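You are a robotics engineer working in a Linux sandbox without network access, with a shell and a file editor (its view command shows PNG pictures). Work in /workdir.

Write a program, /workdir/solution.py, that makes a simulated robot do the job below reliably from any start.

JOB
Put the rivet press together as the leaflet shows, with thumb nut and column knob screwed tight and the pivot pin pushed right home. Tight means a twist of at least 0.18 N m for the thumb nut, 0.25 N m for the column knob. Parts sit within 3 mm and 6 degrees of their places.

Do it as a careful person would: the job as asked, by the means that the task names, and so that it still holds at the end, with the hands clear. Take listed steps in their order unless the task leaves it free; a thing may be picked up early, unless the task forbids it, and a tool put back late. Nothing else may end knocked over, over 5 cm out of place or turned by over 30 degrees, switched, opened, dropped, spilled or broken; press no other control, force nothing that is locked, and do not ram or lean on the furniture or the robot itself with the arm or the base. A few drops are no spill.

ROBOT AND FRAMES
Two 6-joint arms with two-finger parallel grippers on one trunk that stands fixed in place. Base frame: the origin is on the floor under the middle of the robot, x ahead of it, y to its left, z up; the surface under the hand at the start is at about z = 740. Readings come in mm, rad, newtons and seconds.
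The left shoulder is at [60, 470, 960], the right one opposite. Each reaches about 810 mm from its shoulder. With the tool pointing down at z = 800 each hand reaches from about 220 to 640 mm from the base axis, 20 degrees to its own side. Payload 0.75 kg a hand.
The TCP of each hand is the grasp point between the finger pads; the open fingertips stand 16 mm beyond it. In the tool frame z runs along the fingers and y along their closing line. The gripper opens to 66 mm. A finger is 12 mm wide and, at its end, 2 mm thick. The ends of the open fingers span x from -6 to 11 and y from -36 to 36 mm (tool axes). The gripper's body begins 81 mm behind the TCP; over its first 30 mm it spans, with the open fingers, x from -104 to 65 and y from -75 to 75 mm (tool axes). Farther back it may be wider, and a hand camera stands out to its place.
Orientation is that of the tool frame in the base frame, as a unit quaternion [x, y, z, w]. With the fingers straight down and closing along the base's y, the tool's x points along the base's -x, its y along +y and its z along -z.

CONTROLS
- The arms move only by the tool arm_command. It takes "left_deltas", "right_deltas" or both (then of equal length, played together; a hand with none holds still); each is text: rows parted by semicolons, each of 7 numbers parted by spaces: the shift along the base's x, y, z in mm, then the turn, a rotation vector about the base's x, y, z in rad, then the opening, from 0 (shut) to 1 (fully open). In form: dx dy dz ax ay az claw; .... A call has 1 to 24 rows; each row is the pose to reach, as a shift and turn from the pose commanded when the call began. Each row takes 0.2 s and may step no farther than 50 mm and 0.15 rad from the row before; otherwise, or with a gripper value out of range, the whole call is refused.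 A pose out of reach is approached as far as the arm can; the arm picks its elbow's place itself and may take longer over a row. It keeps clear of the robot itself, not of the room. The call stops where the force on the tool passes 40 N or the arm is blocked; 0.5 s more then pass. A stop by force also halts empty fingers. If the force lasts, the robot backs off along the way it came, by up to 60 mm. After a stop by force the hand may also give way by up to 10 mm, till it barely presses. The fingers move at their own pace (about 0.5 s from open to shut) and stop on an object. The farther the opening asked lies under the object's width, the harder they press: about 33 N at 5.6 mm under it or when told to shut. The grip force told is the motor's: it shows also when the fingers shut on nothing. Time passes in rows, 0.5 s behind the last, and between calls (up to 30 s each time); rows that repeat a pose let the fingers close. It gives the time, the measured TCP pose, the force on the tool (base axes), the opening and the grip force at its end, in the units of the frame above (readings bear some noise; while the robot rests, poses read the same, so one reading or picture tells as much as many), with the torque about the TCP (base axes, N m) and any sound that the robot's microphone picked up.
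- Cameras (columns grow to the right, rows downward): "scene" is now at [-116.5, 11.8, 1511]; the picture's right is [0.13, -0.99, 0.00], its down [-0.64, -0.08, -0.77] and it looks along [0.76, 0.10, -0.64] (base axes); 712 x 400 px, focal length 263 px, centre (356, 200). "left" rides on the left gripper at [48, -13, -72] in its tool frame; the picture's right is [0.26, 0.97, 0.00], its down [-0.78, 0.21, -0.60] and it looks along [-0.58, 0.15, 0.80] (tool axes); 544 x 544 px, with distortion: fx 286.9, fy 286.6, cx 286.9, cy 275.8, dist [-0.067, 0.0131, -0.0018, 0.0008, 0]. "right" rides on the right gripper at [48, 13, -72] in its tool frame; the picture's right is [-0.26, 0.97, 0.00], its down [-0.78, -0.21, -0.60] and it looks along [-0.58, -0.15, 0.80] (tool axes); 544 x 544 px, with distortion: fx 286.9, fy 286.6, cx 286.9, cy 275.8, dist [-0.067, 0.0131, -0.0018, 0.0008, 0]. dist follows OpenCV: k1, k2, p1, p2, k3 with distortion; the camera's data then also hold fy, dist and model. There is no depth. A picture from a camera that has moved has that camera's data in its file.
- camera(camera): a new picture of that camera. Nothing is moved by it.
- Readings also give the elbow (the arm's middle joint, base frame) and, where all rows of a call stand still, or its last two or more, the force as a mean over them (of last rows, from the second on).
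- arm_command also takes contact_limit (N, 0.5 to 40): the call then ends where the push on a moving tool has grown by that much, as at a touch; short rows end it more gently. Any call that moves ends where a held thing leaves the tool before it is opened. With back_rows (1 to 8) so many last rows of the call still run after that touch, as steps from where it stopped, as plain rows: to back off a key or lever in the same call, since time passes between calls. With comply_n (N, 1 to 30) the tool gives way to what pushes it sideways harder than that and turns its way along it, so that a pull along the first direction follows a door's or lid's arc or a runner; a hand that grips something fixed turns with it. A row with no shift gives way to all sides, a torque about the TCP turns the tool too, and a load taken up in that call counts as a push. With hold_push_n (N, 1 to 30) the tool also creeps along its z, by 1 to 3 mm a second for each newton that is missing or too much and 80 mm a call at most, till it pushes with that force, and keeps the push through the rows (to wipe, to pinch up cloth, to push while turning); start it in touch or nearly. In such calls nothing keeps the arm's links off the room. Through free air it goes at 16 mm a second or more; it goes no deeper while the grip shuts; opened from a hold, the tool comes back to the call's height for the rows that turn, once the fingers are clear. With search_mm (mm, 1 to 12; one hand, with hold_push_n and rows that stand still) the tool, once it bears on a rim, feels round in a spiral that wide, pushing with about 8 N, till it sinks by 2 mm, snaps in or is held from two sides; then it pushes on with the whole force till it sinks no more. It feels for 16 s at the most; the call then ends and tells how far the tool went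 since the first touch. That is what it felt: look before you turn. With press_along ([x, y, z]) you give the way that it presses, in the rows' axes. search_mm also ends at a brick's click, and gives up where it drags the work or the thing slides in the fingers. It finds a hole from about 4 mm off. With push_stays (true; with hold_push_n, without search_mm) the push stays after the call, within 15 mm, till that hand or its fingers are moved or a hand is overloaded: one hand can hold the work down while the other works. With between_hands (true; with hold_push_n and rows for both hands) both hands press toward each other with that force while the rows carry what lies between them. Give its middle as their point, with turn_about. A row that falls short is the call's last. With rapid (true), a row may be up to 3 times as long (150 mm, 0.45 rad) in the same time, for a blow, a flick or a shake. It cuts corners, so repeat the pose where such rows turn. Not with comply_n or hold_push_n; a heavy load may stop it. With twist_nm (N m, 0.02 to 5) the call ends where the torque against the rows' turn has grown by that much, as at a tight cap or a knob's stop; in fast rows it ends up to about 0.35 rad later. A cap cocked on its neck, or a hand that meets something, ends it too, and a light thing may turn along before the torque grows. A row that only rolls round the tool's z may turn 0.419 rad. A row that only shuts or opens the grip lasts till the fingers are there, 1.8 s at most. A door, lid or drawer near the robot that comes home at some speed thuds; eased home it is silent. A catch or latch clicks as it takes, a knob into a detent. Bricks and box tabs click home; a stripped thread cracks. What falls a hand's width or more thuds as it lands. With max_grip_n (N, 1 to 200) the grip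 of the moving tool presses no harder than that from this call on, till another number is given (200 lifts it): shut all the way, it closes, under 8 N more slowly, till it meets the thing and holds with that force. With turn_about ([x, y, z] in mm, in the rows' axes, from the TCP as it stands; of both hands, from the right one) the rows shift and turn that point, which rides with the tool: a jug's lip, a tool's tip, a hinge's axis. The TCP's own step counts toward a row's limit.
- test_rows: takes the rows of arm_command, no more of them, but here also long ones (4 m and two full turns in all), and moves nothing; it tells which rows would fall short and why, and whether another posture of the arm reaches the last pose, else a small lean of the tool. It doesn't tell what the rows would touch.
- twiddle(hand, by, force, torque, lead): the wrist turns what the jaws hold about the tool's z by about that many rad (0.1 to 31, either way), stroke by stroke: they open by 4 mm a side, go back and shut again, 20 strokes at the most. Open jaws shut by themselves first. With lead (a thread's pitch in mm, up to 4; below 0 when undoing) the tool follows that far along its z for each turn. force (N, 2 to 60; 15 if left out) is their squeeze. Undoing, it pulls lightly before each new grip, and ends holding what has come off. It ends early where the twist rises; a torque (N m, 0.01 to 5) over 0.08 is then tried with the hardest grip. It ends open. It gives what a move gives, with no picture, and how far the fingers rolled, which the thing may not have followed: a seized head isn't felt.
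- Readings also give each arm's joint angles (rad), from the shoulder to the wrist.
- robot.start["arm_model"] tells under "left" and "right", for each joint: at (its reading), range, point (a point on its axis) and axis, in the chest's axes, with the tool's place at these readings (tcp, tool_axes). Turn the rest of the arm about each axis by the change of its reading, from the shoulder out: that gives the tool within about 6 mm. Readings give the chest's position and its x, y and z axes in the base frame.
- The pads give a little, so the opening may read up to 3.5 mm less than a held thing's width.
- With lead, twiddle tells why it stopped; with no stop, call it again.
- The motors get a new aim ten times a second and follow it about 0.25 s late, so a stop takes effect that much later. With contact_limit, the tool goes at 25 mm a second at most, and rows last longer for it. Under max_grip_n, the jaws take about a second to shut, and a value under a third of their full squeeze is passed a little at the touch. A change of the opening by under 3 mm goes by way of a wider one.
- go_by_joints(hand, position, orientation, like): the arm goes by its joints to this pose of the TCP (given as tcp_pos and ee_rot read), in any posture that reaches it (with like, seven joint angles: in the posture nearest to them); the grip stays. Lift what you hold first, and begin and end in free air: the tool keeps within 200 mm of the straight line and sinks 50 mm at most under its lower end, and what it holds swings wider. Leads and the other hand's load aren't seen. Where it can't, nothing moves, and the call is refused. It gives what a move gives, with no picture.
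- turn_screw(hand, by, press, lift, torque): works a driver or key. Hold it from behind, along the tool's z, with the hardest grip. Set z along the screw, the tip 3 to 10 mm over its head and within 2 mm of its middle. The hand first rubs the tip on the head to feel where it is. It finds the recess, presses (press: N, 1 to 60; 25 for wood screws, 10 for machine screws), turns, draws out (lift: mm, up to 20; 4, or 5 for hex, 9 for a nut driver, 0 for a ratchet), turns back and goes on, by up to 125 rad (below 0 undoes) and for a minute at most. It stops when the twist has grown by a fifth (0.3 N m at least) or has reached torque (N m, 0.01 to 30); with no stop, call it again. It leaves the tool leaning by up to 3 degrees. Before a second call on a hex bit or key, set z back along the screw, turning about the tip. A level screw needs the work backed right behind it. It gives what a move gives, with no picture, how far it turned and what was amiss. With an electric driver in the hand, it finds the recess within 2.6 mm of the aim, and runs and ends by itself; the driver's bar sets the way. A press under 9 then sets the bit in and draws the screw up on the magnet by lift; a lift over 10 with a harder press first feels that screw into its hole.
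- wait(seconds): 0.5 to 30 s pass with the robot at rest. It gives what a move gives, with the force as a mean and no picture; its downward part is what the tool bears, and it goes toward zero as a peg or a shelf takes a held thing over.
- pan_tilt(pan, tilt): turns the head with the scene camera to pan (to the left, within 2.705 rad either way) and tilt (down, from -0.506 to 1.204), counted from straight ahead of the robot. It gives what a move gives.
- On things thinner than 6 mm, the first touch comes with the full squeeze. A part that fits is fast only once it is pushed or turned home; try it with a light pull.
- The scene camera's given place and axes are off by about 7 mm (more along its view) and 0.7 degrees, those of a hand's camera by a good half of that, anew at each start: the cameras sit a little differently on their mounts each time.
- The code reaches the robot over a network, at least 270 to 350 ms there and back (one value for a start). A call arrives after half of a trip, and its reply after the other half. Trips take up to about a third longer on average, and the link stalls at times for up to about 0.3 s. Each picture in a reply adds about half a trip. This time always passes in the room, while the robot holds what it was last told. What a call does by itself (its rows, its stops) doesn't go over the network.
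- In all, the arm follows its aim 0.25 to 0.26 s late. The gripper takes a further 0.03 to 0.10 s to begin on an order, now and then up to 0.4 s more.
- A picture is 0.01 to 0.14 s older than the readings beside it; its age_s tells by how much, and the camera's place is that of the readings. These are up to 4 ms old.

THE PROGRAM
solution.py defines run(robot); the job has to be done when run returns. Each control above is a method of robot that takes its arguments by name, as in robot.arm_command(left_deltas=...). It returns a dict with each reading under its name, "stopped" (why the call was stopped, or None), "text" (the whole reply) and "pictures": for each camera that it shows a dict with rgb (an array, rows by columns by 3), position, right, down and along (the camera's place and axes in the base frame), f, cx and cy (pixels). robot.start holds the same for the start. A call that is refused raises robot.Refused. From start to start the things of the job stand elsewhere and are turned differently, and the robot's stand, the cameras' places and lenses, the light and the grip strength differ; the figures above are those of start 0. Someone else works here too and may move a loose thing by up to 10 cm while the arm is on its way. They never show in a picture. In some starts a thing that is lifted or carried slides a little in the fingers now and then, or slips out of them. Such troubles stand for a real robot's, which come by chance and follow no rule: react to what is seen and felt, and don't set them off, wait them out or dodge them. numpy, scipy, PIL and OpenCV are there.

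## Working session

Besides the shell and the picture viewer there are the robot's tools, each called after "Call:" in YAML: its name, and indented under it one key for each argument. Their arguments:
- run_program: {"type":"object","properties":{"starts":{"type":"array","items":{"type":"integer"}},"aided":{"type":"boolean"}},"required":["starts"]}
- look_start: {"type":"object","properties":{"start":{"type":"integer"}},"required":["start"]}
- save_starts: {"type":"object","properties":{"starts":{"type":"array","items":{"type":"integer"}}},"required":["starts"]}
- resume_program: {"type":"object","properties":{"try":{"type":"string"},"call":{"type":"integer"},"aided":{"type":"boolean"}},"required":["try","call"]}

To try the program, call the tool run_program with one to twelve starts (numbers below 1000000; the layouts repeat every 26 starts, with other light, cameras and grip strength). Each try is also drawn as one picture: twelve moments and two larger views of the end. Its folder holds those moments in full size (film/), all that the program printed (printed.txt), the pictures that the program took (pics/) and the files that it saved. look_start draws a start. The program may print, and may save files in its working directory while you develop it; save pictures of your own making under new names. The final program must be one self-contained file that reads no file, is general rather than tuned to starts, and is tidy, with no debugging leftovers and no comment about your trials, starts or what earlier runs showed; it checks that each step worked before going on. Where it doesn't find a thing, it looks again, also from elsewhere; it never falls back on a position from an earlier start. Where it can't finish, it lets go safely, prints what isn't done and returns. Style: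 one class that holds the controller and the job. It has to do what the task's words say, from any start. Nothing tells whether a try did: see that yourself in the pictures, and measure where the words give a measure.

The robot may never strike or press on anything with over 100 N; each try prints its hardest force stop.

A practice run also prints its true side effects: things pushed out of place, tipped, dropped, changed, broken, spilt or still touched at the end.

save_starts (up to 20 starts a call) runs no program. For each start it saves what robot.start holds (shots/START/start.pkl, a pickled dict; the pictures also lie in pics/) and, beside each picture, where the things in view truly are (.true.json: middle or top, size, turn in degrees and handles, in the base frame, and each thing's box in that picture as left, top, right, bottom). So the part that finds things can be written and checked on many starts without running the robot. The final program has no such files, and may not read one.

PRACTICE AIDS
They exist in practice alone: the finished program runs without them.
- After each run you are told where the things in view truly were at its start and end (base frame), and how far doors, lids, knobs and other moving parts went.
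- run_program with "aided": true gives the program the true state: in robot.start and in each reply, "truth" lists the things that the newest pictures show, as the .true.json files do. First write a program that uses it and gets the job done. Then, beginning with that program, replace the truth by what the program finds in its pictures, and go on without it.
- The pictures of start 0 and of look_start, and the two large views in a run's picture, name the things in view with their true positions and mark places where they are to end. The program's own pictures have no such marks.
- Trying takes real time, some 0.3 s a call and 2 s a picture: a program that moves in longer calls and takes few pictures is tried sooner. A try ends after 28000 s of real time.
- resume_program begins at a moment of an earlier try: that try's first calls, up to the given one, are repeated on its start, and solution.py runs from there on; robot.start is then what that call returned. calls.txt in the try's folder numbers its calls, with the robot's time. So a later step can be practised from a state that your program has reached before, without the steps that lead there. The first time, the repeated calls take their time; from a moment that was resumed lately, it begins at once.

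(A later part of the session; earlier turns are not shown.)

```bash
cd /workdir; cat src/f_state.py src/g_move.py
```

```text
from e_find import *


# ---------------------------------------------------------------- the job

# What a hand's readings may be off by: joint zeros, tool and shoulder places, stray (which changes as the arm
# moves) and the camera's mount.
HAND_DOUBT = np.r_[np.array([1.3, 0.8, 0.9, 4.5, 2.0, 2.5]) * DEG, [3.0, 2.0, 6.0], [2.0] * 3,
                   [0.7] * 3, [0.3 * DEG] * 3, [0.3] * 3, [0.15 * DEG] * 3]
STRAY = np.arange(12, 18)
GRIP_DOUBT = np.array([0.8, 0.8, 0.8, 1.5 * DEG, 3 * DEG, 1.5 * DEG])  # how a part may shift about the pads
# How far off a thing may be where it is first seen: a loose part, a large thing, and that laid flat on the table.
FOUND_DOUBT = np.array([4, 4, 4, 7 * DEG, 7 * DEG, 8 * DEG])
LANDMARK_DOUBT = np.array([12, 12, 10, 3 * DEG, 3 * DEG, 7 * DEG])
FLAT_DOUBT = np.array([12, 12, 0.3, 0.003, 0.003, 4 * DEG])
DRAGGED_DOUBT = np.array([6, 6, 0.3, 0.003, 0.003, 3 * DEG])
SHOVED_DOUBT = np.array([1.2, 1.2, 0.4, 0.4 * DEG, 0.4 * DEG, 2 * DEG])
SWIVEL_DOUBT = np.array([0.6, 0.6, 1, 1.2 * DEG, 1.2 * DEG, 6 * DEG])  # the head has play on its column
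LANDMARKS = ("foot", "die board", "ram board")
SCAN = 2 * np.pi * np.minimum(np.arange(24) / 22, 1)  # phases of one to and fro that ends at rest
PATIENCE = 20  # how many steps in a row may bring no further part onto the press
STRAIGHT = 1.3  # how far the ram may be left to the side of the die
STROKE = 2.7  # how far the wrist rolls either way when screwing


class Setback(Exception):
    """A step that did not work out."""


class RivetPressJob:
    """Drives both arms, keeps track of hands and parts with a Kalman filter, and does the assembly."""

    def __init__(self, robot):
        self.robot = robot
        self.hands = []
        for side, name, nominal in ((1, "left", LEFT_CAMERA), (-1, "right", RIGHT_CAMERA)):
            mount = camera_mount(develop(robot.start["pictures"][name]), nominal, robot.start[name + "_finger_gap"])
            self.hands.append(Record(
                name=name, side=side, shoulder=SHOULDER * (1, side, 1), mount=mount, error=np.zeros(24),
                slots=24 * len(self.hands) + np.arange(24), read=None, aim=None, opening=FULL_GAP, load=None,
                sag=JOINT_SAG.copy(), friction=JOINT_FRICTION.copy(), going=np.zeros(6), give=np.zeros(6)))
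        self.things = {name: Record(name=name, body=body, T=None, holder=None, slots=48 + 6 * i + np.arange(6))
                       for i, (name, body) in enumerate(BODIES.items())}
        self.grips = {name: grips_of(BODIES[name], part.pinches, part.twist) for name, part in PARTS.items()}
        self.grips["foot"] = grips_of(BODIES["foot"], BOSS_PINCHES)
        self.begun, self.mounted, self.squeeze, self.sweeps = [], [], 25.0, cycle(SWEEPS)
        self.cov = np.diag(np.r_[HAND_DOUBT, HAND_DOUBT, np.ones(6 * len(BODIES))] ** 2)
        self.note(robot.start)

    # ------------------------------------------------------------ where hands and things are

    def other(self, hand):
        return self.hands[hand is self.hands[0]]

    def note(self, reply):
        """Takes in the readings of a reply."""
        for hand in self.hands:
            read = pose(reply[hand.name + "_tcp_pos"], Rotation.from_quat(reply[hand.name + "_ee_rot"]).as_matrix())
            if hand.read is not None:
                moved = difference(read, hand.read)
                kept = np.exp(-max(norm(moved[:3]) + 150 * norm(moved[3:]) - 0.6, 0) / 200)
                stray = hand.slots[STRAY]
                hand.error[STRAY] *= kept
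                self.cov[stray] *= kept
                self.cov[:, stray] *= kept
                self.cov[stray, stray] += (1 - kept ** 2) * HAND_DOUBT[STRAY] ** 2
            hand.read, hand.q = read, joint_angles(hand.shoulder, read)
            hand.gap = reply[hand.name + "_finger_gap"]
            hand.force = np.array(reply.get(hand.name + "_mean force", reply[hand.name + "_ft_force"]))
            hand.twist = -float(read[:3, 2] @ reply[hand.name + "_torque"])
        self.readings = reply
        return reply

    def tool(self, hand, q=None, error=None):
        """Where the tool truly is at the given joint readings (by default the present ones)."""
        q, error = hand.q if q is None else q, hand.error if error is None else error
        return nudged(links(hand.shoulder + error[9:12], q + error[:6]).tool @ pose(error[6:9]), error[STRAY])

    def camera(self, hand, error=None):
        error = hand.error if error is None else error
        return self.tool(hand, error=error) @ nudged(hand.mount, error[18:])

    def posture(self, hand, T):
        """The joint readings at which the tool truly is at T (one pose or a stack)."""
        stray = hand.error[STRAY]
        T = pose(T[..., :3, 3] - stray[:3], turn(-stray[3:]) @ T[..., :3, :3]) @ pose(-hand.error[6:9])
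        return joint_angles(hand.shoulder + hand.error[9:12], T) - hand.error[:6]

    def place(self, thing):
        """A thing's pose in the base frame; that of a held thing is kept in the tool frame."""
        return self.tool(thing.holder) @ thing.T if thing.holder else thing.T

    def believe(self, thing, T, cov, holder=None):
        """Starts afresh with a thing at the base frame pose T."""
        back = inverse(self.tool(holder)) if holder else np.eye(4)
        axes = np.kron(np.eye(2), back[:3, :3])
        thing.T, thing.holder = back @ T, holder
        self.cov[thing.slots] = self.cov[:, thing.slots] = 0
        self.cov[np.ix_(thing.slots, thing.slots)] = axes @ cov @ axes.T

    def forget(self, thing):
        for name in [thing.name] + self.mounted * (thing.name == "foot"):
            self.things[name].T = self.things[name].holder = None
        if thing.name in self.mounted:
            self.mounted.remove(thing.name)

    def unsettle(self, thing, times):
        """Allows for a thing having shifted with all that is on it; if it is held, about the pads."""
        group = [thing] + [self.things[name] for name in self.mounted if thing.name in ("foot", PARTS[name].on)]
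        if thing.holder:
            centre, doubt = PAD, GRIP_DOUBT
        elif thing.name not in PARTS:
            centre, doubt = thing.T[:3, 3], FLAT_DOUBT / 10
        elif thing.name not in self.mounted:
            centre, doubt = apply(thing.T, thing.body.middle), SHOVED_DOUBT
        elif thing.name == "head":
            centre, doubt = apply(thing.T, PARTS["head"].lead), SWIVEL_DOUBT
        else:
            centre, doubt = apply(thing.T, thing.body.middle), FOUND_DOUBT / 4
        spread = np.zeros((len(self.cov), 6))
        for member in (member for member in group if member.T is not None):
            spread[member.slots] = times * lever_arm(member.T[:3, 3] - centre) * doubt
        self.cov += spread @ spread.T

    def standing(self, *without):
        """(body, pose) of each thing whose place is known."""
        return [(t.body, self.place(t)) for t in self.things.values()
                if t.T is not None and not any(t is w for w in without)]

    def sensitivity(self, hand, frame):
        """How frame(hand, error=...) is nudged by each entry of the filter's state."""
        J, T = np.zeros((6, len(self.cov))), frame(hand)
        for slot, step in zip(hand.slots, 1e-4 * np.eye(24)):
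            J[:, slot] = difference(frame(hand, error=hand.error + step), T) / 1e-4
        return J

    def correct(self, change):
        for hand in self.hands:
            hand.error += change[hand.slots]
        for thing in self.things.values():
            if thing.T is not None:
                thing.T = nudged(thing.T, change[thing.slots])

    def snap(self, hand):
        """A new picture from a hand's camera."""
        view = develop(self.robot.camera(camera=hand.name)["pictures"][hand.name])
        view.hand, view.T, view.readings, view.fits = hand, self.camera(hand), self.readings, {}
        mask_fingers(view, self.tool(hand), hand.gap)
        return view

    def measure(self, view, thing):
        """Corrects hands and things by what the picture shows of one thing; tells whether it was seen."""
        hand, mate = view.hand, self.other(view.hand)
        for last in (False, True):
            view.T, T = self.camera(hand), self.place(thing)
            view.screens = hand_solids(self.tool(mate), mate.gap)
            H = -lever_arm(T[:3, 3] - view.T[:3, 3]) @ self.sensitivity(hand, self.camera)
            if thing.holder:
                tool = self.tool(thing.holder)
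                H += lever_arm(T[:3, 3] - tool[:3, 3]) @ self.sensitivity(thing.holder, self.tool)
            H[:, thing.slots] = np.kron(np.eye(2), tool[:3, :3] if thing.holder else np.eye(3))
            doubt = H @ self.cov @ H.T
            fit = view.fits[thing.name] = fit_pose([view], thing.body, T, doubt, self.standing(thing))
            if fit is None or fit.surprise > 6 or min(fit.match - 0.2, fit.share) < (0.15 if fit.doubt < 6 else 0.3):
                return False
            gain = self.cov @ H.T @ np.linalg.inv(doubt)
            self.correct(gain @ fit.step)
            if last or norm(fit.step[:3]) < 8:
                self.cov -= gain @ (doubt - fit.cov) @ gain.T
                self.cov = (self.cov + self.cov.T) / 2
                view.T = self.camera(hand)
                return True

    def look(self, hand):
        return self.study(self.snap(hand))

    def sighted(self, hand, thing):
        """A new picture that shows a thing, which is sought ever farther from where it should be."""
        view = self.look(hand)
        for times in (2, 5, 10):
            if thing.name in view.seen:
                break
            self.unsettle(thing, times)
            if self.measure(view, thing):
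                view.seen.add(thing.name)
        if thing.name not in view.seen:
            if not thing.holder:
                self.forget(thing)
            raise Setback("the " + thing.name + " is not where it should be")
        return view

    def study(self, view):
        """Measures every known thing in a picture, the largest first."""
        sizes, view.T = {}, self.camera(view.hand)
        for thing in self.things.values():
            if thing.T is not None and thing.name != "leaflet":
                T = self.place(thing)
                distance = norm(apply(T, thing.body.middle) - view.T[:3, 3])
                share = in_sight(view, *project(view, apply(T, thing.body.point))).mean()
                if share > 0.15 and distance < 450:
                    sizes[thing.name] = share * thing.body.radius / distance
        view.seen = {name for name in sorted(sizes, key=sizes.get, reverse=True)
                     if self.measure(view, self.things[name])}
        view.maps = {}
        return view
class RivetPressJob:
    # ------------------------------------------------------------ moving

    @staticmethod
    def mass(hand):
        return PARTS[hand.load.name].mass if hand.load else 0.0

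    def give(self, hand, q, push):
        """How far the joints' aims have to lead them to carry the load and to push (N) at the pads."""
        arm = links(hand.shoulder, q)
        force = push + self.mass(hand) * GRAVITY * EZ
        return force @ leverage(arm, apply(arm.tool, PAD))[:3] / 1000 / JOINT_STIFFNESS

    def take_over(self, hand):
        """Commands the hand to stay where it is, so that its aim is known exactly."""
        hand.going, hand.give = np.zeros(6), self.give(hand, hand.q, 0)
        hand.aim = links(hand.shoulder, hand.q + hand.sag + hand.give).tool
        with suppress(self.robot.Refused):
            self.note(self.robot.go_by_joints(hand=hand.name, position=hand.aim[:3, 3].tolist(),
                                              orientation=Rotation.from_matrix(hand.aim[:3, :3]).as_quat().tolist()))

    def command(self, hand, steps, **options):
        """Plays up to 24 rows, each a nudge of the hand's aim; returns why the arm stopped, if it did."""
        text = "; ".join(" ".join(f"{value:.5f}" for value in (*step, hand.opening / FULL_GAP)) for step in steps)
        try:
            stopped = self.note(self.robot.arm_command(**{hand.name + "_deltas": text}, **options))["stopped"]
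        except self.robot.Refused as refusal:
            raise Setback(str(refusal)) from refusal
        hand.aim = nudged(hand.aim, steps[-1])
        if stopped:
            self.take_over(hand)
        return stopped

    def send(self, hand, aims, **options):
        """Commands joint aims, in as many rows as they need."""
        poses, last = [], hand.aim
        for T in (links(hand.shoulder, q).tool for q in aims):
            step = difference(T, last)
            poses.extend(between(last, T, int(max(norm(step[:3]) / 49, norm(step[3:]) / 0.148)) + 1))
            last = T
        for first in range(0, len(poses), 24):
            stopped = self.command(hand, [difference(T, hand.aim) for T in poses[first:first + 24]], **options)
            if stopped:
                return stopped
        return None

    def paced(self, hand, path):
        """The path with postures put in where the shoulder could not rise fast enough."""
        for a, b in zip([hand.q, *path], path):
            pace = max(0.022 * shoulder_reserve(a, self.mass(hand)), 0.005)
            yield from np.linspace(a, b, int(max(a[1] - b[1], 0) / pace) + 2)[1:]

    def follow(self, hand, path, push=np.zeros(3), free=True, **options):
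        """Leads the joints through postures, aiming ahead by their friction and by a push (N) at the pads.

        A joint that has no way to go is aimed at the middle of its friction, where it neither creeps nor presses.
        """
        aims, anchor, travelled = [], hand.q.copy(), np.zeros(6)
        idle = np.abs(np.subtract(path, hand.q)).max(0) <= 0.0007
        held = np.where(idle & (hand.going != 0), hand.q + hand.sag, joint_angles(hand.shoulder, hand.aim) - hand.give)
        hand.going = hand.going * ~idle
        for q in self.paced(hand, path):
            change = q - anchor
            moving = np.abs(change) > np.where(change * hand.going > 0, 0.0002, 0.0007)
            travelled = np.where(moving, np.where(change * hand.going > 0, travelled, 0) + np.abs(change), travelled)
            hand.going, anchor = np.where(moving, np.sign(change), hand.going), np.where(moving, q, anchor)
            held = np.where(moving, q + hand.sag + hand.going * hand.friction, held)
            hand.give = self.give(hand, q, push)
            aims.append(held + hand.give)
        stopped = self.send(hand, aims, **options)
        if free and not stopped:
            miss = (held - hand.q - hand.sag - hand.going * hand.friction) * (travelled > 0)
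            if np.abs(miss).max() > 0.04:
                self.take_over(hand)
            else:
                hand.sag = JOINT_SAG + np.clip(hand.sag + 0.7 * miss - JOINT_SAG, -JOINT_FRICTION - 0.002,
                                               JOINT_FRICTION + 0.002)
                hand.friction = np.clip(hand.friction + 0.2 * miss * hand.going, JOINT_FRICTION / 2, 2 * JOINT_FRICTION)
        return stopped

    def relax(self, hand):
        self.follow(hand, [hand.q], free=False)

    def inching(self, hand, point, shift):
        """The posture that shifts a point of the tool by a few mm, with the wrist and just one more joint.

        Where that would turn the tool too much, all joints take part.
        """
        J = leverage(links(hand.shoulder, hand.q + hand.error[:6]), point)
        shift_and_roll, change = np.vstack([J[:3], J[3:, 5] @ J[3:]]), np.zeros(6)
        joints = max(([k, 3, 4, 5] for k in range(3)), key=lambda some: abs(np.linalg.det(shift_and_roll[:, some])))
        change[joints] = np.linalg.solve(shift_and_roll[:, joints], np.r_[shift, 0])
        change[:3] *= norm(J[:3, :3] @ change[:3]) > 0.7
        if norm(J[3:] @ change) > 2.5 * DEG:
            change = np.linalg.solve(J, np.r_[shift, 0, 0, 0])
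        return hand.q + change

    def roll(self, hand, angle, step=0.4, **options):
        """Turns the wrist alone, to the given joint angle."""
        by = angle - joint_angles(hand.shoulder, hand.aim)[5]
        angles = np.linspace(0, by, int(abs(by) / step) + 2)[1:]
        return self.command(hand, np.outer(angles, np.r_[0, 0, 0, hand.aim[:3, 2]]), **options)

    def set_gap(self, hand, gap, **options):
        """Opens or shuts the fingers where the hand is."""
        hand.opening = float(np.clip(gap, 0, FULL_GAP))
        return self.send(hand, [joint_angles(hand.shoulder, hand.aim)] * 2, **options)

    def straight(self, hand, T, step):
        """Postures along the straight way of the tool to T, slowing down at its end."""
        start = self.tool(hand)
        way = difference(T, start)
        count = int((norm(way[:3]) + 150 * norm(way[3:])) / step) + 2
        eased = 1 - (1 - np.arange(1, count + 1) / count) ** 1.5
        path = self.posture(hand, nudged(start, np.outer(eased, way)))
        if path[:, 2].min() < JOINTS_LOW[2] - 0.1 or np.abs(np.diff(path, axis=0)).max() > 1:
            raise Setback("the arm does not reach that far")
        return path

    def slide(self, hand, T, step=12.0):
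        """Moves the tool straight to T through free air."""
        self.expect_free(self.follow(hand, self.straight(hand, T, step)))

    def bear(self, hand, T, push=np.zeros(3), step=2.5):
        """Moves the tool straight toward T while it may be in touch with something."""
        return self.follow(hand, self.straight(hand, T, step), push, free=False)

    @staticmethod
    def expect_free(stopped):
        if stopped:
            raise Setback(stopped)

    # ------------------------------------------------------------ keeping clear

    def obstacles(self, hand, *without):
        """What a hand has to keep clear of: things, the robot's platform and the other arm."""
        mate = self.other(hand)
        return Record(bodies=self.standing(hand.load, *without) + [(PLATFORM, np.eye(4))],
                      arms=[self.arm_shape(mate, mate.q, mate.gap)])

    def arm_shape(self, hand, q, gap):
        tool = self.tool(hand, q)
        shoulder, _, elbow, wrist = links(hand.shoulder, q + hand.error[:6]).points[:4]
        return Record(tool=tool, solids=hand_solids(tool, gap),
                      bones=np.vstack([np.linspace(shoulder, elbow, 9), np.linspace(elbow, wrist, 9)]))

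    def room(self, hand, T, gap, obstacles, cargo=None, enough=20.0):
        """The least clearance (up to `enough`) of the hand at T and of cargo, given as points of the tool frame."""
        points, berth = hand_skin(gap)
        if cargo is not None:
            points, berth = np.vstack([points, cargo]), np.r_[berth, np.zeros(len(cargo))]
        bones = links(hand.shoulder, self.posture(hand, T) + hand.error[:6]).points[2:4]
        points, berth = np.vstack([apply(T, points), np.linspace(*bones, 9)]), np.r_[berth, np.full(9, 45.0)]
        least = min(enough, (points[:, 2] - berth).min() - TABLE)
        low, high = (points - berth[:, None]).min(0) - enough, (points + berth[:, None]).max(0) + enough
        for body, place in obstacles.bodies:
            middle, half = apply(place, body.middle), np.abs(place[:3, :3]) @ body.bounds.half
            if least > 0 and np.all(middle + half > low) and np.all(middle - half < high):
                least = min(least, (body_distance(body, place, points, enough + berth) - berth).min())
        for arm in obstacles.arms if least > 0 else ():
            least = min(least, (cdist(points, arm.bones).min(1) - berth).min() - 60)
            near = cdist(points, [apply(arm.tool, (0, 0, -70))])[:, 0] < 190 + berth
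            for part, place in arm.solids if near.any() else ():
                distance = solid_distance(part, apply(inverse(place), points[near]))
                least = min(least, (distance - berth[near]).min() - 12)
        return least

    def cargo(self, hand):
        return apply(hand.load.T, hand.load.body.skin) if hand.load else None

    def passable(self, hand, a, b, obstacles, berth):
        """Whether the hand can go from posture a to b by its joints; near a and b it may be as close as there."""
        gap, cargo = max(hand.gap, hand.opening), self.cargo(hand)
        ends = [self.room(hand, self.tool(hand, q), gap, obstacles, cargo) for q in (a, b)]
        length = np.abs(b - a) @ (550, 550, 400, 200, 220, 110) * 0.6
        share = (np.arange(int(length / 14) + 1) + 0.5) / (int(length / 14) + 1)
        for t in np.random.default_rng(0).permutation(share):
            needed = min(berth, ends[0] - 1 + 0.1 * t * length, ends[1] - 1 + 0.1 * (1 - t) * length)
            q = a + t * (b - a)
            if b[1] < a[1] - 0.02 and shoulder_reserve(q, self.mass(hand)) < 0.2:
                return False
            if self.room(hand, self.tool(hand, q), gap, obstacles, cargo) < needed:
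                return False
        return True

    def lifted(self, hand, q, height):
        """Postures above the given one, drawn toward the shoulder as far as reach demands."""
        T = self.tool(hand, q)
        inward = unit((hand.shoulder - T[:3, 3]) * (1, 1, 0))
        options = self.posture(hand, shifted(T, height * EZ + np.outer(np.linspace(0, height, 6), inward)))
        return list(options[np.isfinite(strain(options))][:1])

    def home_pose(self, hand):
        return pose((330, 400 * hand.side, 1030), turn(EZ * -0.25 * hand.side) @ turn(EY * -0.25) @ DOWN)

    def route(self, hand, goal):
        """Postures that lead to the goal posture clear of everything, or None."""
        obstacles, start = self.obstacles(hand), hand.q
        home = self.posture(hand, self.home_pose(hand))
        ways = [[]]
        for height in (50, 110, 190):
            up, down = self.lifted(hand, start, height), self.lifted(hand, goal, height)
            ways += [up, down, up + down]
        for height in (0, 60, 130):
            ways.append(self.lifted(hand, start, height) + [home] + self.lifted(hand, goal, height))
        random = np.random.default_rng(1)
        for _ in range(60):
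            ways.append([q + random.normal(size=6) * (0.1, 0.15, 0.2, 0.1, 0.15, 0.1) - (0, 0.15, 0, 0, 0, 0)
                         for q in (start, (start + goal) / 2, goal)])
        gap, cargo = max(hand.gap, hand.opening), self.cargo(hand)
        for berth in (18, 9):
            for way in ways:
                stops = [start] + way + [goal]
                if (all(np.isfinite(strain(q)) and self.room(hand, self.tool(hand, q), gap, obstacles, cargo) >= berth
                        for q in way)
                        and all(self.passable(hand, a, b, obstacles, berth) for a, b in zip(stops, stops[1:]))):
                    return stops
        return None

    def travel(self, hand, T):
        """Moves the hand to T on a way that is clear."""
        goal = self.posture(hand, T)
        stops = self.route(hand, goal) if np.isfinite(strain(goal)) else None
        if stops is None:
            raise Setback("there is no clear way for the " + hand.name + " hand")
        path = []
        for a, b in zip(stops, stops[1:]):
            way = difference(self.tool(hand, b), self.tool(hand, a))
            count = int(max(norm(way[:3]) / 30, norm(way[3:]) / 0.11, np.abs(b - a).max() / 0.11)) + 2
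            t = np.arange(1, count + 1)[:, None] / count
            path.extend(a + (b - a) * (t - 0.6 * np.sin(2 * np.pi * t) / (2 * np.pi)))
        self.expect_free(self.follow(hand, path + [goal]))

    def go_home(self, hand):
        home = self.home_pose(hand)
        if norm(difference(home, self.tool(hand))[:3]) > 30:
            if not self.route(hand, self.posture(hand, home)):
                self.draw_back(hand)
            self.travel(hand, home)
```

```bash
cd /workdir; cat src/h_view.py src/i_plan.py
```

```text
class RivetPressJob:
    # ------------------------------------------------------------ choosing where to look from

    def sighting(self, hand, target, heading, dip, distance, roll=0.0):
        """Tool poses from which the camera sees the target just clear of the fingertips."""
        heading, dip, distance, roll = np.broadcast_arrays(heading, dip, distance, roll)
        ray = spun(EZ, heading) @ spun(EY, dip)
        camera = ray @ spun(EX, roll) @ spun(EY, -0.12) @ pose(axes=np.array([EY, EZ, EX]).T)
        return shifted(camera, target - distance[..., None] * ray[..., :3, 0]) @ inverse(hand.mount)

    def viewpoints(self, hand, points, cost, obstacles, others, screens=()):
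        """Tool poses that show most of the points, by rising cost(heading, dip, distance)."""
        grid = [a.ravel() for a in np.meshgrid(np.arange(-180, 180, 12) * DEG, np.array([8, 18, 30, 44, 60, 75]) * DEG,
                                               [115, 140, 170, 210, 260, 320], [-0.5, -0.25, 0, 0.25, 0.5])]
        poses = self.sighting(hand, points.mean(0), *grid)
        costs = strain(self.posture(hand, poses)) + cost(*grid[:3]) + 0.5 * grid[3] ** 2
        queue = [(costs[i], i, False) for i in np.argsort(costs) if np.isfinite(costs[i])]
        shown = {}
        while queue:
            price, i, checked = heapq.heappop(queue)
            if not checked:
                if i // 5 not in shown:
                    shown[i // 5] = in_the_open((poses[i] @ hand.mount)[:3, 3], points, others, screens).mean()
                heapq.heappush(queue, (price + 4 * (1 - shown[i // 5]), i, True))
            elif self.room(hand, poses[i], FULL_GAP, obstacles) >= 16:
                yield poses[i]

    def go_to_first(self, hand, poses):
        """Travels to the first of a few poses to which there is a way."""
        for T in islice(poses, 6):
            if self.route(hand, self.posture(hand, T)):
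                return self.travel(hand, T)
        raise Setback("there is no way to a place to look from")

    def nearer_hand(self, thing):
        return self.hands[int(self.seat(thing)[1, 3] < 0)]

    def seek_at_seat(self, least):
        """Looks for the first lost part on its way into its seat, where it may have slipped from the fingers."""
        if not set(self.missing()[:1]) & set(self.begun):
            return
        thing = self.things[self.missing()[0]]
        hand, body, part = self.nearer_hand(thing), thing.body, PARTS[thing.name]
        places = shifted(self.seat(thing), np.outer(np.arange(-part.drop, part.depth + 3, 5), self.way_out(thing)))
        points = apply(places[len(places) // 2], body.point[::len(body.point) // 40 + 1])
        self.go_to_first(hand, self.viewpoints(hand, points, lambda heading, dip, distance: dip + distance / 150,
                                               self.obstacles(hand), self.standing()))
        view, doubt = self.look(hand), np.diag((FOUND_DOUBT / 2) ** 2)
        fits = [fit_pose([view], body, T, doubt, self.standing()) for T in places]
        fits = [fit for fit in fits if fit and fit.share > least / 2 and fit.match > least]
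        if fits:
            self.believe(thing, max(fits, key=lambda fit: fit.match + fit.share).T, doubt)
        self.go_home(hand)

    # ------------------------------------------------------------ surveying the table

    def offers(self, views, volume, name, places, turns, tipped):
        """Fits of a thing to the pictures at the places where its paints show, each with its merit."""
        body, others, loose = BODIES[name], self.standing(), name in PARTS
        doubt, count = (FOUND_DOUBT, 4) if loose else (LANDMARK_DOUBT, 1) if name in LANDMARKS else (FLAT_DOUBT, 4)
        probe = probes(body)
        for poses in likely_poses(volume, body, probe, rests_of(name, tipped), 7 if loose else 1, places, turns):
            T = max(poses, key=lambda T: paint_score(volume, probe, T) - 0.04 * air_under(body, T, others))
            spread = lever_arm(T[:3, 3] - apply(T, body.middle)) * doubt
            fit = fit_pose(telling_views(views, body, T, others, count), body, T, spread @ spread.T, others)
            if fit and apply(fit.T, body.point)[:, 2].min() > TABLE - (6 if loose else 60):
                paint = paint_score(volume, probe, fit.T if loose else T)
                fit.name, fit.merit = name, fit.match * min(fit.share / 0.6, 1) + paint / 4
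                yield fit

    def identify(self, views, names, rounds):
        """Finds those of the named things whose place is not known, the surest first, in ever wider searches."""
        offers = []
        for least, *breadth in rounds:
            names = [name for name in names if self.things[name].T is None]
            volume = paint_volume(views, self.standing()) if names else None
            offers += [fit for name in names for fit in self.offers(views, volume, name, *breadth)]
            for fit in sorted(offers, key=lambda fit: -fit.merit):
                thing = self.things[fit.name]
                if thing.T is None and fit.merit > least and all(
                        max(overlap(thing.body, fit.T, body, T), overlap(body, T, thing.body, fit.T)) < 0.15
                        for body, T in self.standing(self.things["die board"], self.things["ram board"])):
                    self.believe(thing, fit.T, 4 * fit.cov)
            self.debug = offers

    def calibrate(self, views):
        """Works out anew, from all pictures of a survey, what the hands' readings are off by.

        Loose things that the pictures do not bear out are forgotten.
        """
        readings = self.readings
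        self.cov = np.diag(np.r_[HAND_DOUBT, HAND_DOUBT, np.ones(6 * len(BODIES))] ** 2)
        for thing in self.things.values():
            if thing.T is not None and thing.name in PARTS:
                self.believe(thing, thing.T, np.diag((FOUND_DOUBT / 2) ** 2))
            elif thing.T is not None:
                flat = pose((*thing.T[:2, 3], TABLE), aligning(thing.T[:3, 2], EZ) @ thing.T[:3, :3])
                self.believe(thing, flat, np.diag(FLAT_DOUBT ** 2))
        bias = np.zeros(len(self.cov))
        for hand in self.hands:
            hand.error[STRAY] = 0
            bias[hand.slots] = hand.error / HAND_DOUBT ** 2
        for _ in range(2):
            for view in views:
                self.note(view.readings)
                self.study(view)
            self.note(readings)
            self.correct(-self.cov @ bias)
            bias[:] = 0
        self.cov *= 2
        for name in set(self.things) - {"leaflet", *self.mounted}:
            shown = [name in view.seen for view in views if view.fits.get(name) and view.fits[name].share > 0.5]
            if sum(shown) <= 0.4 * len(shown) and (shown or name in PARTS):
                self.forget(self.things[name])

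    def sweep(self, shift):
        """Pictures of the whole table from both hands."""
        views = []
        for hand in self.hands:
            self.go_home(self.other(hand))
            for x, y, z, yaw, pitch in np.add(SURVEY, shift):
                with suppress(Setback):
                    axes = turn(EZ * hand.side * yaw * DEG) @ turn(EY * pitch * DEG) @ DOWN
                    self.travel(hand, pose((x, hand.side * y, z), axes))
                    views.append(self.snap(hand))
            self.go_home(hand)
            hand.table_tint = table_tint([view for view in views if view.hand is hand])
        return views

    def survey(self):
        """Checks where all things are and finds those that are not there, looking again from elsewhere if need be."""
        for shift in islice(self.sweeps, 3):
            views = self.sweep(shift)
            for _ in range(2):
                lost = set(LANDMARKS) & set(self.missing())
                self.identify(views, LANDMARKS, [(0.6, 3, 2, False)])
                for thing in (self.things[name] for name in self.mounted):
                    if thing.T is None and self.things["foot"].T is not None:
                        self.believe(thing, self.seat(thing), np.eye(6))
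                self.calibrate(views)
                if not lost and not set(LANDMARKS) & set(self.missing()):
                    break
            self.identify(views, ["leaflet"], [(0.4, 3, 2, False)])
            self.identify(views, PARTS, ROUNDS)
            self.seek_at_seat(0.5)
            if not self.missing():
                return
        raise Setback("not to be found: " + ", ".join(self.missing()))

    def missing(self):
        return [name for name in (*LANDMARKS, *PARTS) if self.things[name].T is None]
class RivetPressJob:
    # ------------------------------------------------------------ choosing grips

    def seat(self, thing):
        part = PARTS[thing.name]
        return self.things[part.on].T @ part.seat

    def way_out(self, thing):
        """The direction, in the base frame, from which a part goes onto its seat."""
        part = PARTS[thing.name]
        return self.things[part.on].T[:3, :3] @ part.way

    def standoff(self, thing, leeway):
        """How far out from its seat a part is, if it is within the leeway of its way in; else inf."""
        if self.things[PARTS[thing.name].on].T is None:
            return np.inf
        way, middle = self.way_out(thing), thing.body.middle
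        off = apply(self.place(thing), middle) - apply(self.seat(thing), middle)
        return float(off @ way) if norm(cross(off, way)) < leeway else np.inf

    def engaged(self, thing):
        """Whether a part is on or in its rim."""
        part = PARTS[thing.name]
        return -30 < self.standoff(thing, 4 if part.twist else 12) < part.depth + 2

    def spots(self, thing, reserved):
        """Free places on the table, well apart, with what their closeness to other things costs."""
        grid = np.array([(x, y, TABLE) for x in range(270, 521, 25) for y in range(-400, 401, 25)])
        free = np.min([body_distance(body, T, grid + 5 * EZ, 200) for body, T in self.standing(thing) + reserved], 0)
        free -= np.sort(thing.body.bounds.half)[1]
        chosen = []
        for i in np.argsort(-free.clip(max=80) + 0.02 * np.abs(grid[:, 1])):
            if free[i] > 20 and all(norm(grid[i] - grid[k]) > 70 for k in chosen):
                chosen.append(i)
        return [(grid[i], 1 - min(free[i], 80) / 80) for i in chosen]

    def stages(self, thing, rests, reserved=(), count=30):
        """Places where a part could be put down between two grips."""
        yaws = np.arange(12) * np.pi / 6
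        stages = []
        for spot, cost in self.spots(thing, list(reserved))[:count]:
            for up in rests:
                alike = len(PARTS[thing.name].twins) > 20 and abs(up[2]) > 0.99
                stages += [Record(T=T, way=RUN_UP * EZ, cost=cost + angle_between(up, EZ), reserved=list(reserved))
                           for T in shifted(resting(thing.body, up, yaws[:1] if alike else yaws), spot)]
        return stages

    def awkwardness(self, thing, stop):
        """What it costs each hand, with each grip and turn, to hold a part at a stop; crowding is not counted."""
        grips = self.grips[thing.name]
        poses = stop.T @ PARTS[thing.name].twins @ grips.T[:, None]
        corners = np.vstack([s.corners for s in PALM[:3]] + [FINGER[0].corners])
        able = (poses[..., 2, :3] @ corners.T).min(-1) + poses[..., 2, 3] > TABLE + 1
        able &= poses[..., 2, 2] < 0.2
        cost = np.full((2,) + able.shape, np.inf)
        poses = poses[able]
        poses = np.stack([poses, shifted(poses, stop.way), poses @ pose(-RUN_UP * EZ)])
        for k, hand in enumerate(self.hands if able.any() else ()):
            q = self.posture(hand, poses)
            lack = np.maximum(1.5 - shoulder_reserve(q[0], PARTS[thing.name].mass), 0)
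            toil = 0.5 * lack if stop.T is thing.T else np.where(lack < 1, lack, np.inf)
            askew = 1 + poses[0, :, :3, 2] @ unit(stop.way)
            overhang = np.linalg.norm((apply(poses[0], PAD) - apply(stop.T, thing.body.middle))[:, :2], axis=1)
            toil += (overhang - 28).clip(0) / 3
            if stop.reserved is None and stop.T is not thing.T:
                toil += 3.5 * askew + 10 * np.maximum(STEADY_BEND - q[1, :, 2], 0)
            cost[k, able] = strain(q).max(0) + 0.5 * askew + toil
        return cost

    def crowding(self, hand, thing, stop, grip, twin):
        """What the things around cost a hand that holds a part at a stop; inf if they are in the way."""
        grips = self.grips[thing.name]
        T = stop.T @ PARTS[thing.name].twins[twin] @ grips.T[grip]
        obstacles = Record(bodies=self.standing(thing) + [(PLATFORM, pose())], arms=[])
        least = 10.0
        for place, spare in ((T, SPARE), (T, 0), (T @ pose(-RUN_UP / 2 * EZ), SPARE), (T @ pose(-RUN_UP * EZ), SPARE),
                             (shifted(T, stop.way), SPARE)):
            least = self.room(hand, place, grips.width[grip] + spare, obstacles, enough=least)
            if least < 1.2:
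                return np.inf
        if stop.T is thing.T and not self.hoist(hand, thing, T, grips.width[grip], obstacles)[1]:
            return np.inf
        if stop.reserved is not None:
            skin = apply(stop.T, thing.body.skin)
            if min(body_distance(body, T, skin, 12).min() for body, T in obstacles.bodies + stop.reserved) < 12:
                return np.inf
        return 2 * (1 - least / 10) ** 2

    def cheapest_legs(self, thing, stops, ends, axial=False):
        """The cheapest chain of carries from the first stop to one of the ends, as a list of legs, or None.

        Only the grips on the chain that is best so far are tested against the things around.
        """
        grips, part = self.grips[thing.name], PARTS[thing.name]
        cost = np.array([self.awkwardness(thing, stop) for stop in stops])
        if axial:
            cost[np.ix_(ends, range(2), ~grips.axial)] = np.inf
        best, tested = cost.min(-1), set()
        finish = np.where(np.isin(np.arange(len(stops)), ends), 0, np.inf)
        toll = np.array([np.inf] + [stop.cost for stop in stops[1:]])
        for _ in range(4000):
            value, choices = finish, []
            for _ in range(4 if len(stops) > len(ends) + 1 else 1):
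                onward = best + (toll + value)[:, None, None]
                total = (best + onward.min(0) + grips.cost + 2.5).reshape(len(stops), -1)
                choices.append((total.argmin(1), onward.argmin(0).ravel()))
                value = np.minimum(finish, total.min(1))
            if not np.isfinite(value[0]):
                return None
            legs, at, changed = [], 0, False
            while at not in ends:
                picks, targets = choices.pop()
                k, grip = divmod(picks[at], len(grips.T))
                pair = at, targets[picks[at]]
                twins = [cost[i, k, grip].argmin() for i in pair]
                legs.append(Record(hand=self.hands[k], grip=grips.T[grip], width=grips.width[grip], cost=value[0],
                                   twin=part.twins[twins[0]], stop=stops[pair[1]], turn=part.twins[twins[1]]))
                for i, twin in zip(pair, twins):
                    if (i, k, grip, twin) not in tested:
                        tested.add((i, k, grip, twin))
                        cost[i, k, grip, twin] += self.crowding(self.hands[k], thing, stops[i], grip, twin)
                        best[i, k, grip], changed = cost[i, k, grip].min(), True
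                at = pair[1]
            if not changed:
                return legs
        return None

    def plan(self, thing):
        """The carries that bring a part to its seat: one if that is good enough, else by way of the table."""
        part, way = PARTS[thing.name], self.way_out(thing)
        stops = [Record(T=thing.T, way=RUN_UP * EZ, reserved=None)]
        stops += [Record(T=shifted(self.seat(thing), drop * way), way=(part.depth + 25 - drop) * way, drop=drop,
                         cost=drop / 13, reserved=None) for drop in {0.0, part.drop}]
        ends = list(range(1, len(stops)))
        legs = self.cheapest_legs(thing, stops, ends, part.twist)
        if not legs or legs[0].cost > 7.5:
            stops += self.stages(thing, part.rests[:1])
            legs = self.cheapest_legs(thing, stops, ends, part.twist)
        legs = legs or self.cheapest_legs(thing, stops + self.stages(thing, part.rests[1:], count=6), ends, part.twist)
        if not legs:
            self.forget(thing)
            raise Setback("no grip brings the " + thing.name + " to its place")
        return legs

    def distrust(self, thing, grip, by):
        """Makes a grip dearer, along with those that meet the thing at the same height and slant."""
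        grips = self.grips[thing.name]
        grips.cost += by * (np.abs(grips.T[:, 2] - grip[2]).max(1) < 0.01)

    def plan_aside(self, thing, reserved):
        """The carry that brings a part to a place on the table which is clear of the reserved ones, or None."""
        ups = PARTS[thing.name].rests
        for rests in (ups[:1], ups[1:]):
            stops = [Record(T=thing.T, way=RUN_UP * EZ, reserved=None)] + self.stages(thing, rests, reserved, 14)
            legs = self.cheapest_legs(thing, stops, list(range(1, len(stops))))
            if legs:
                return legs[0]
        return None
```

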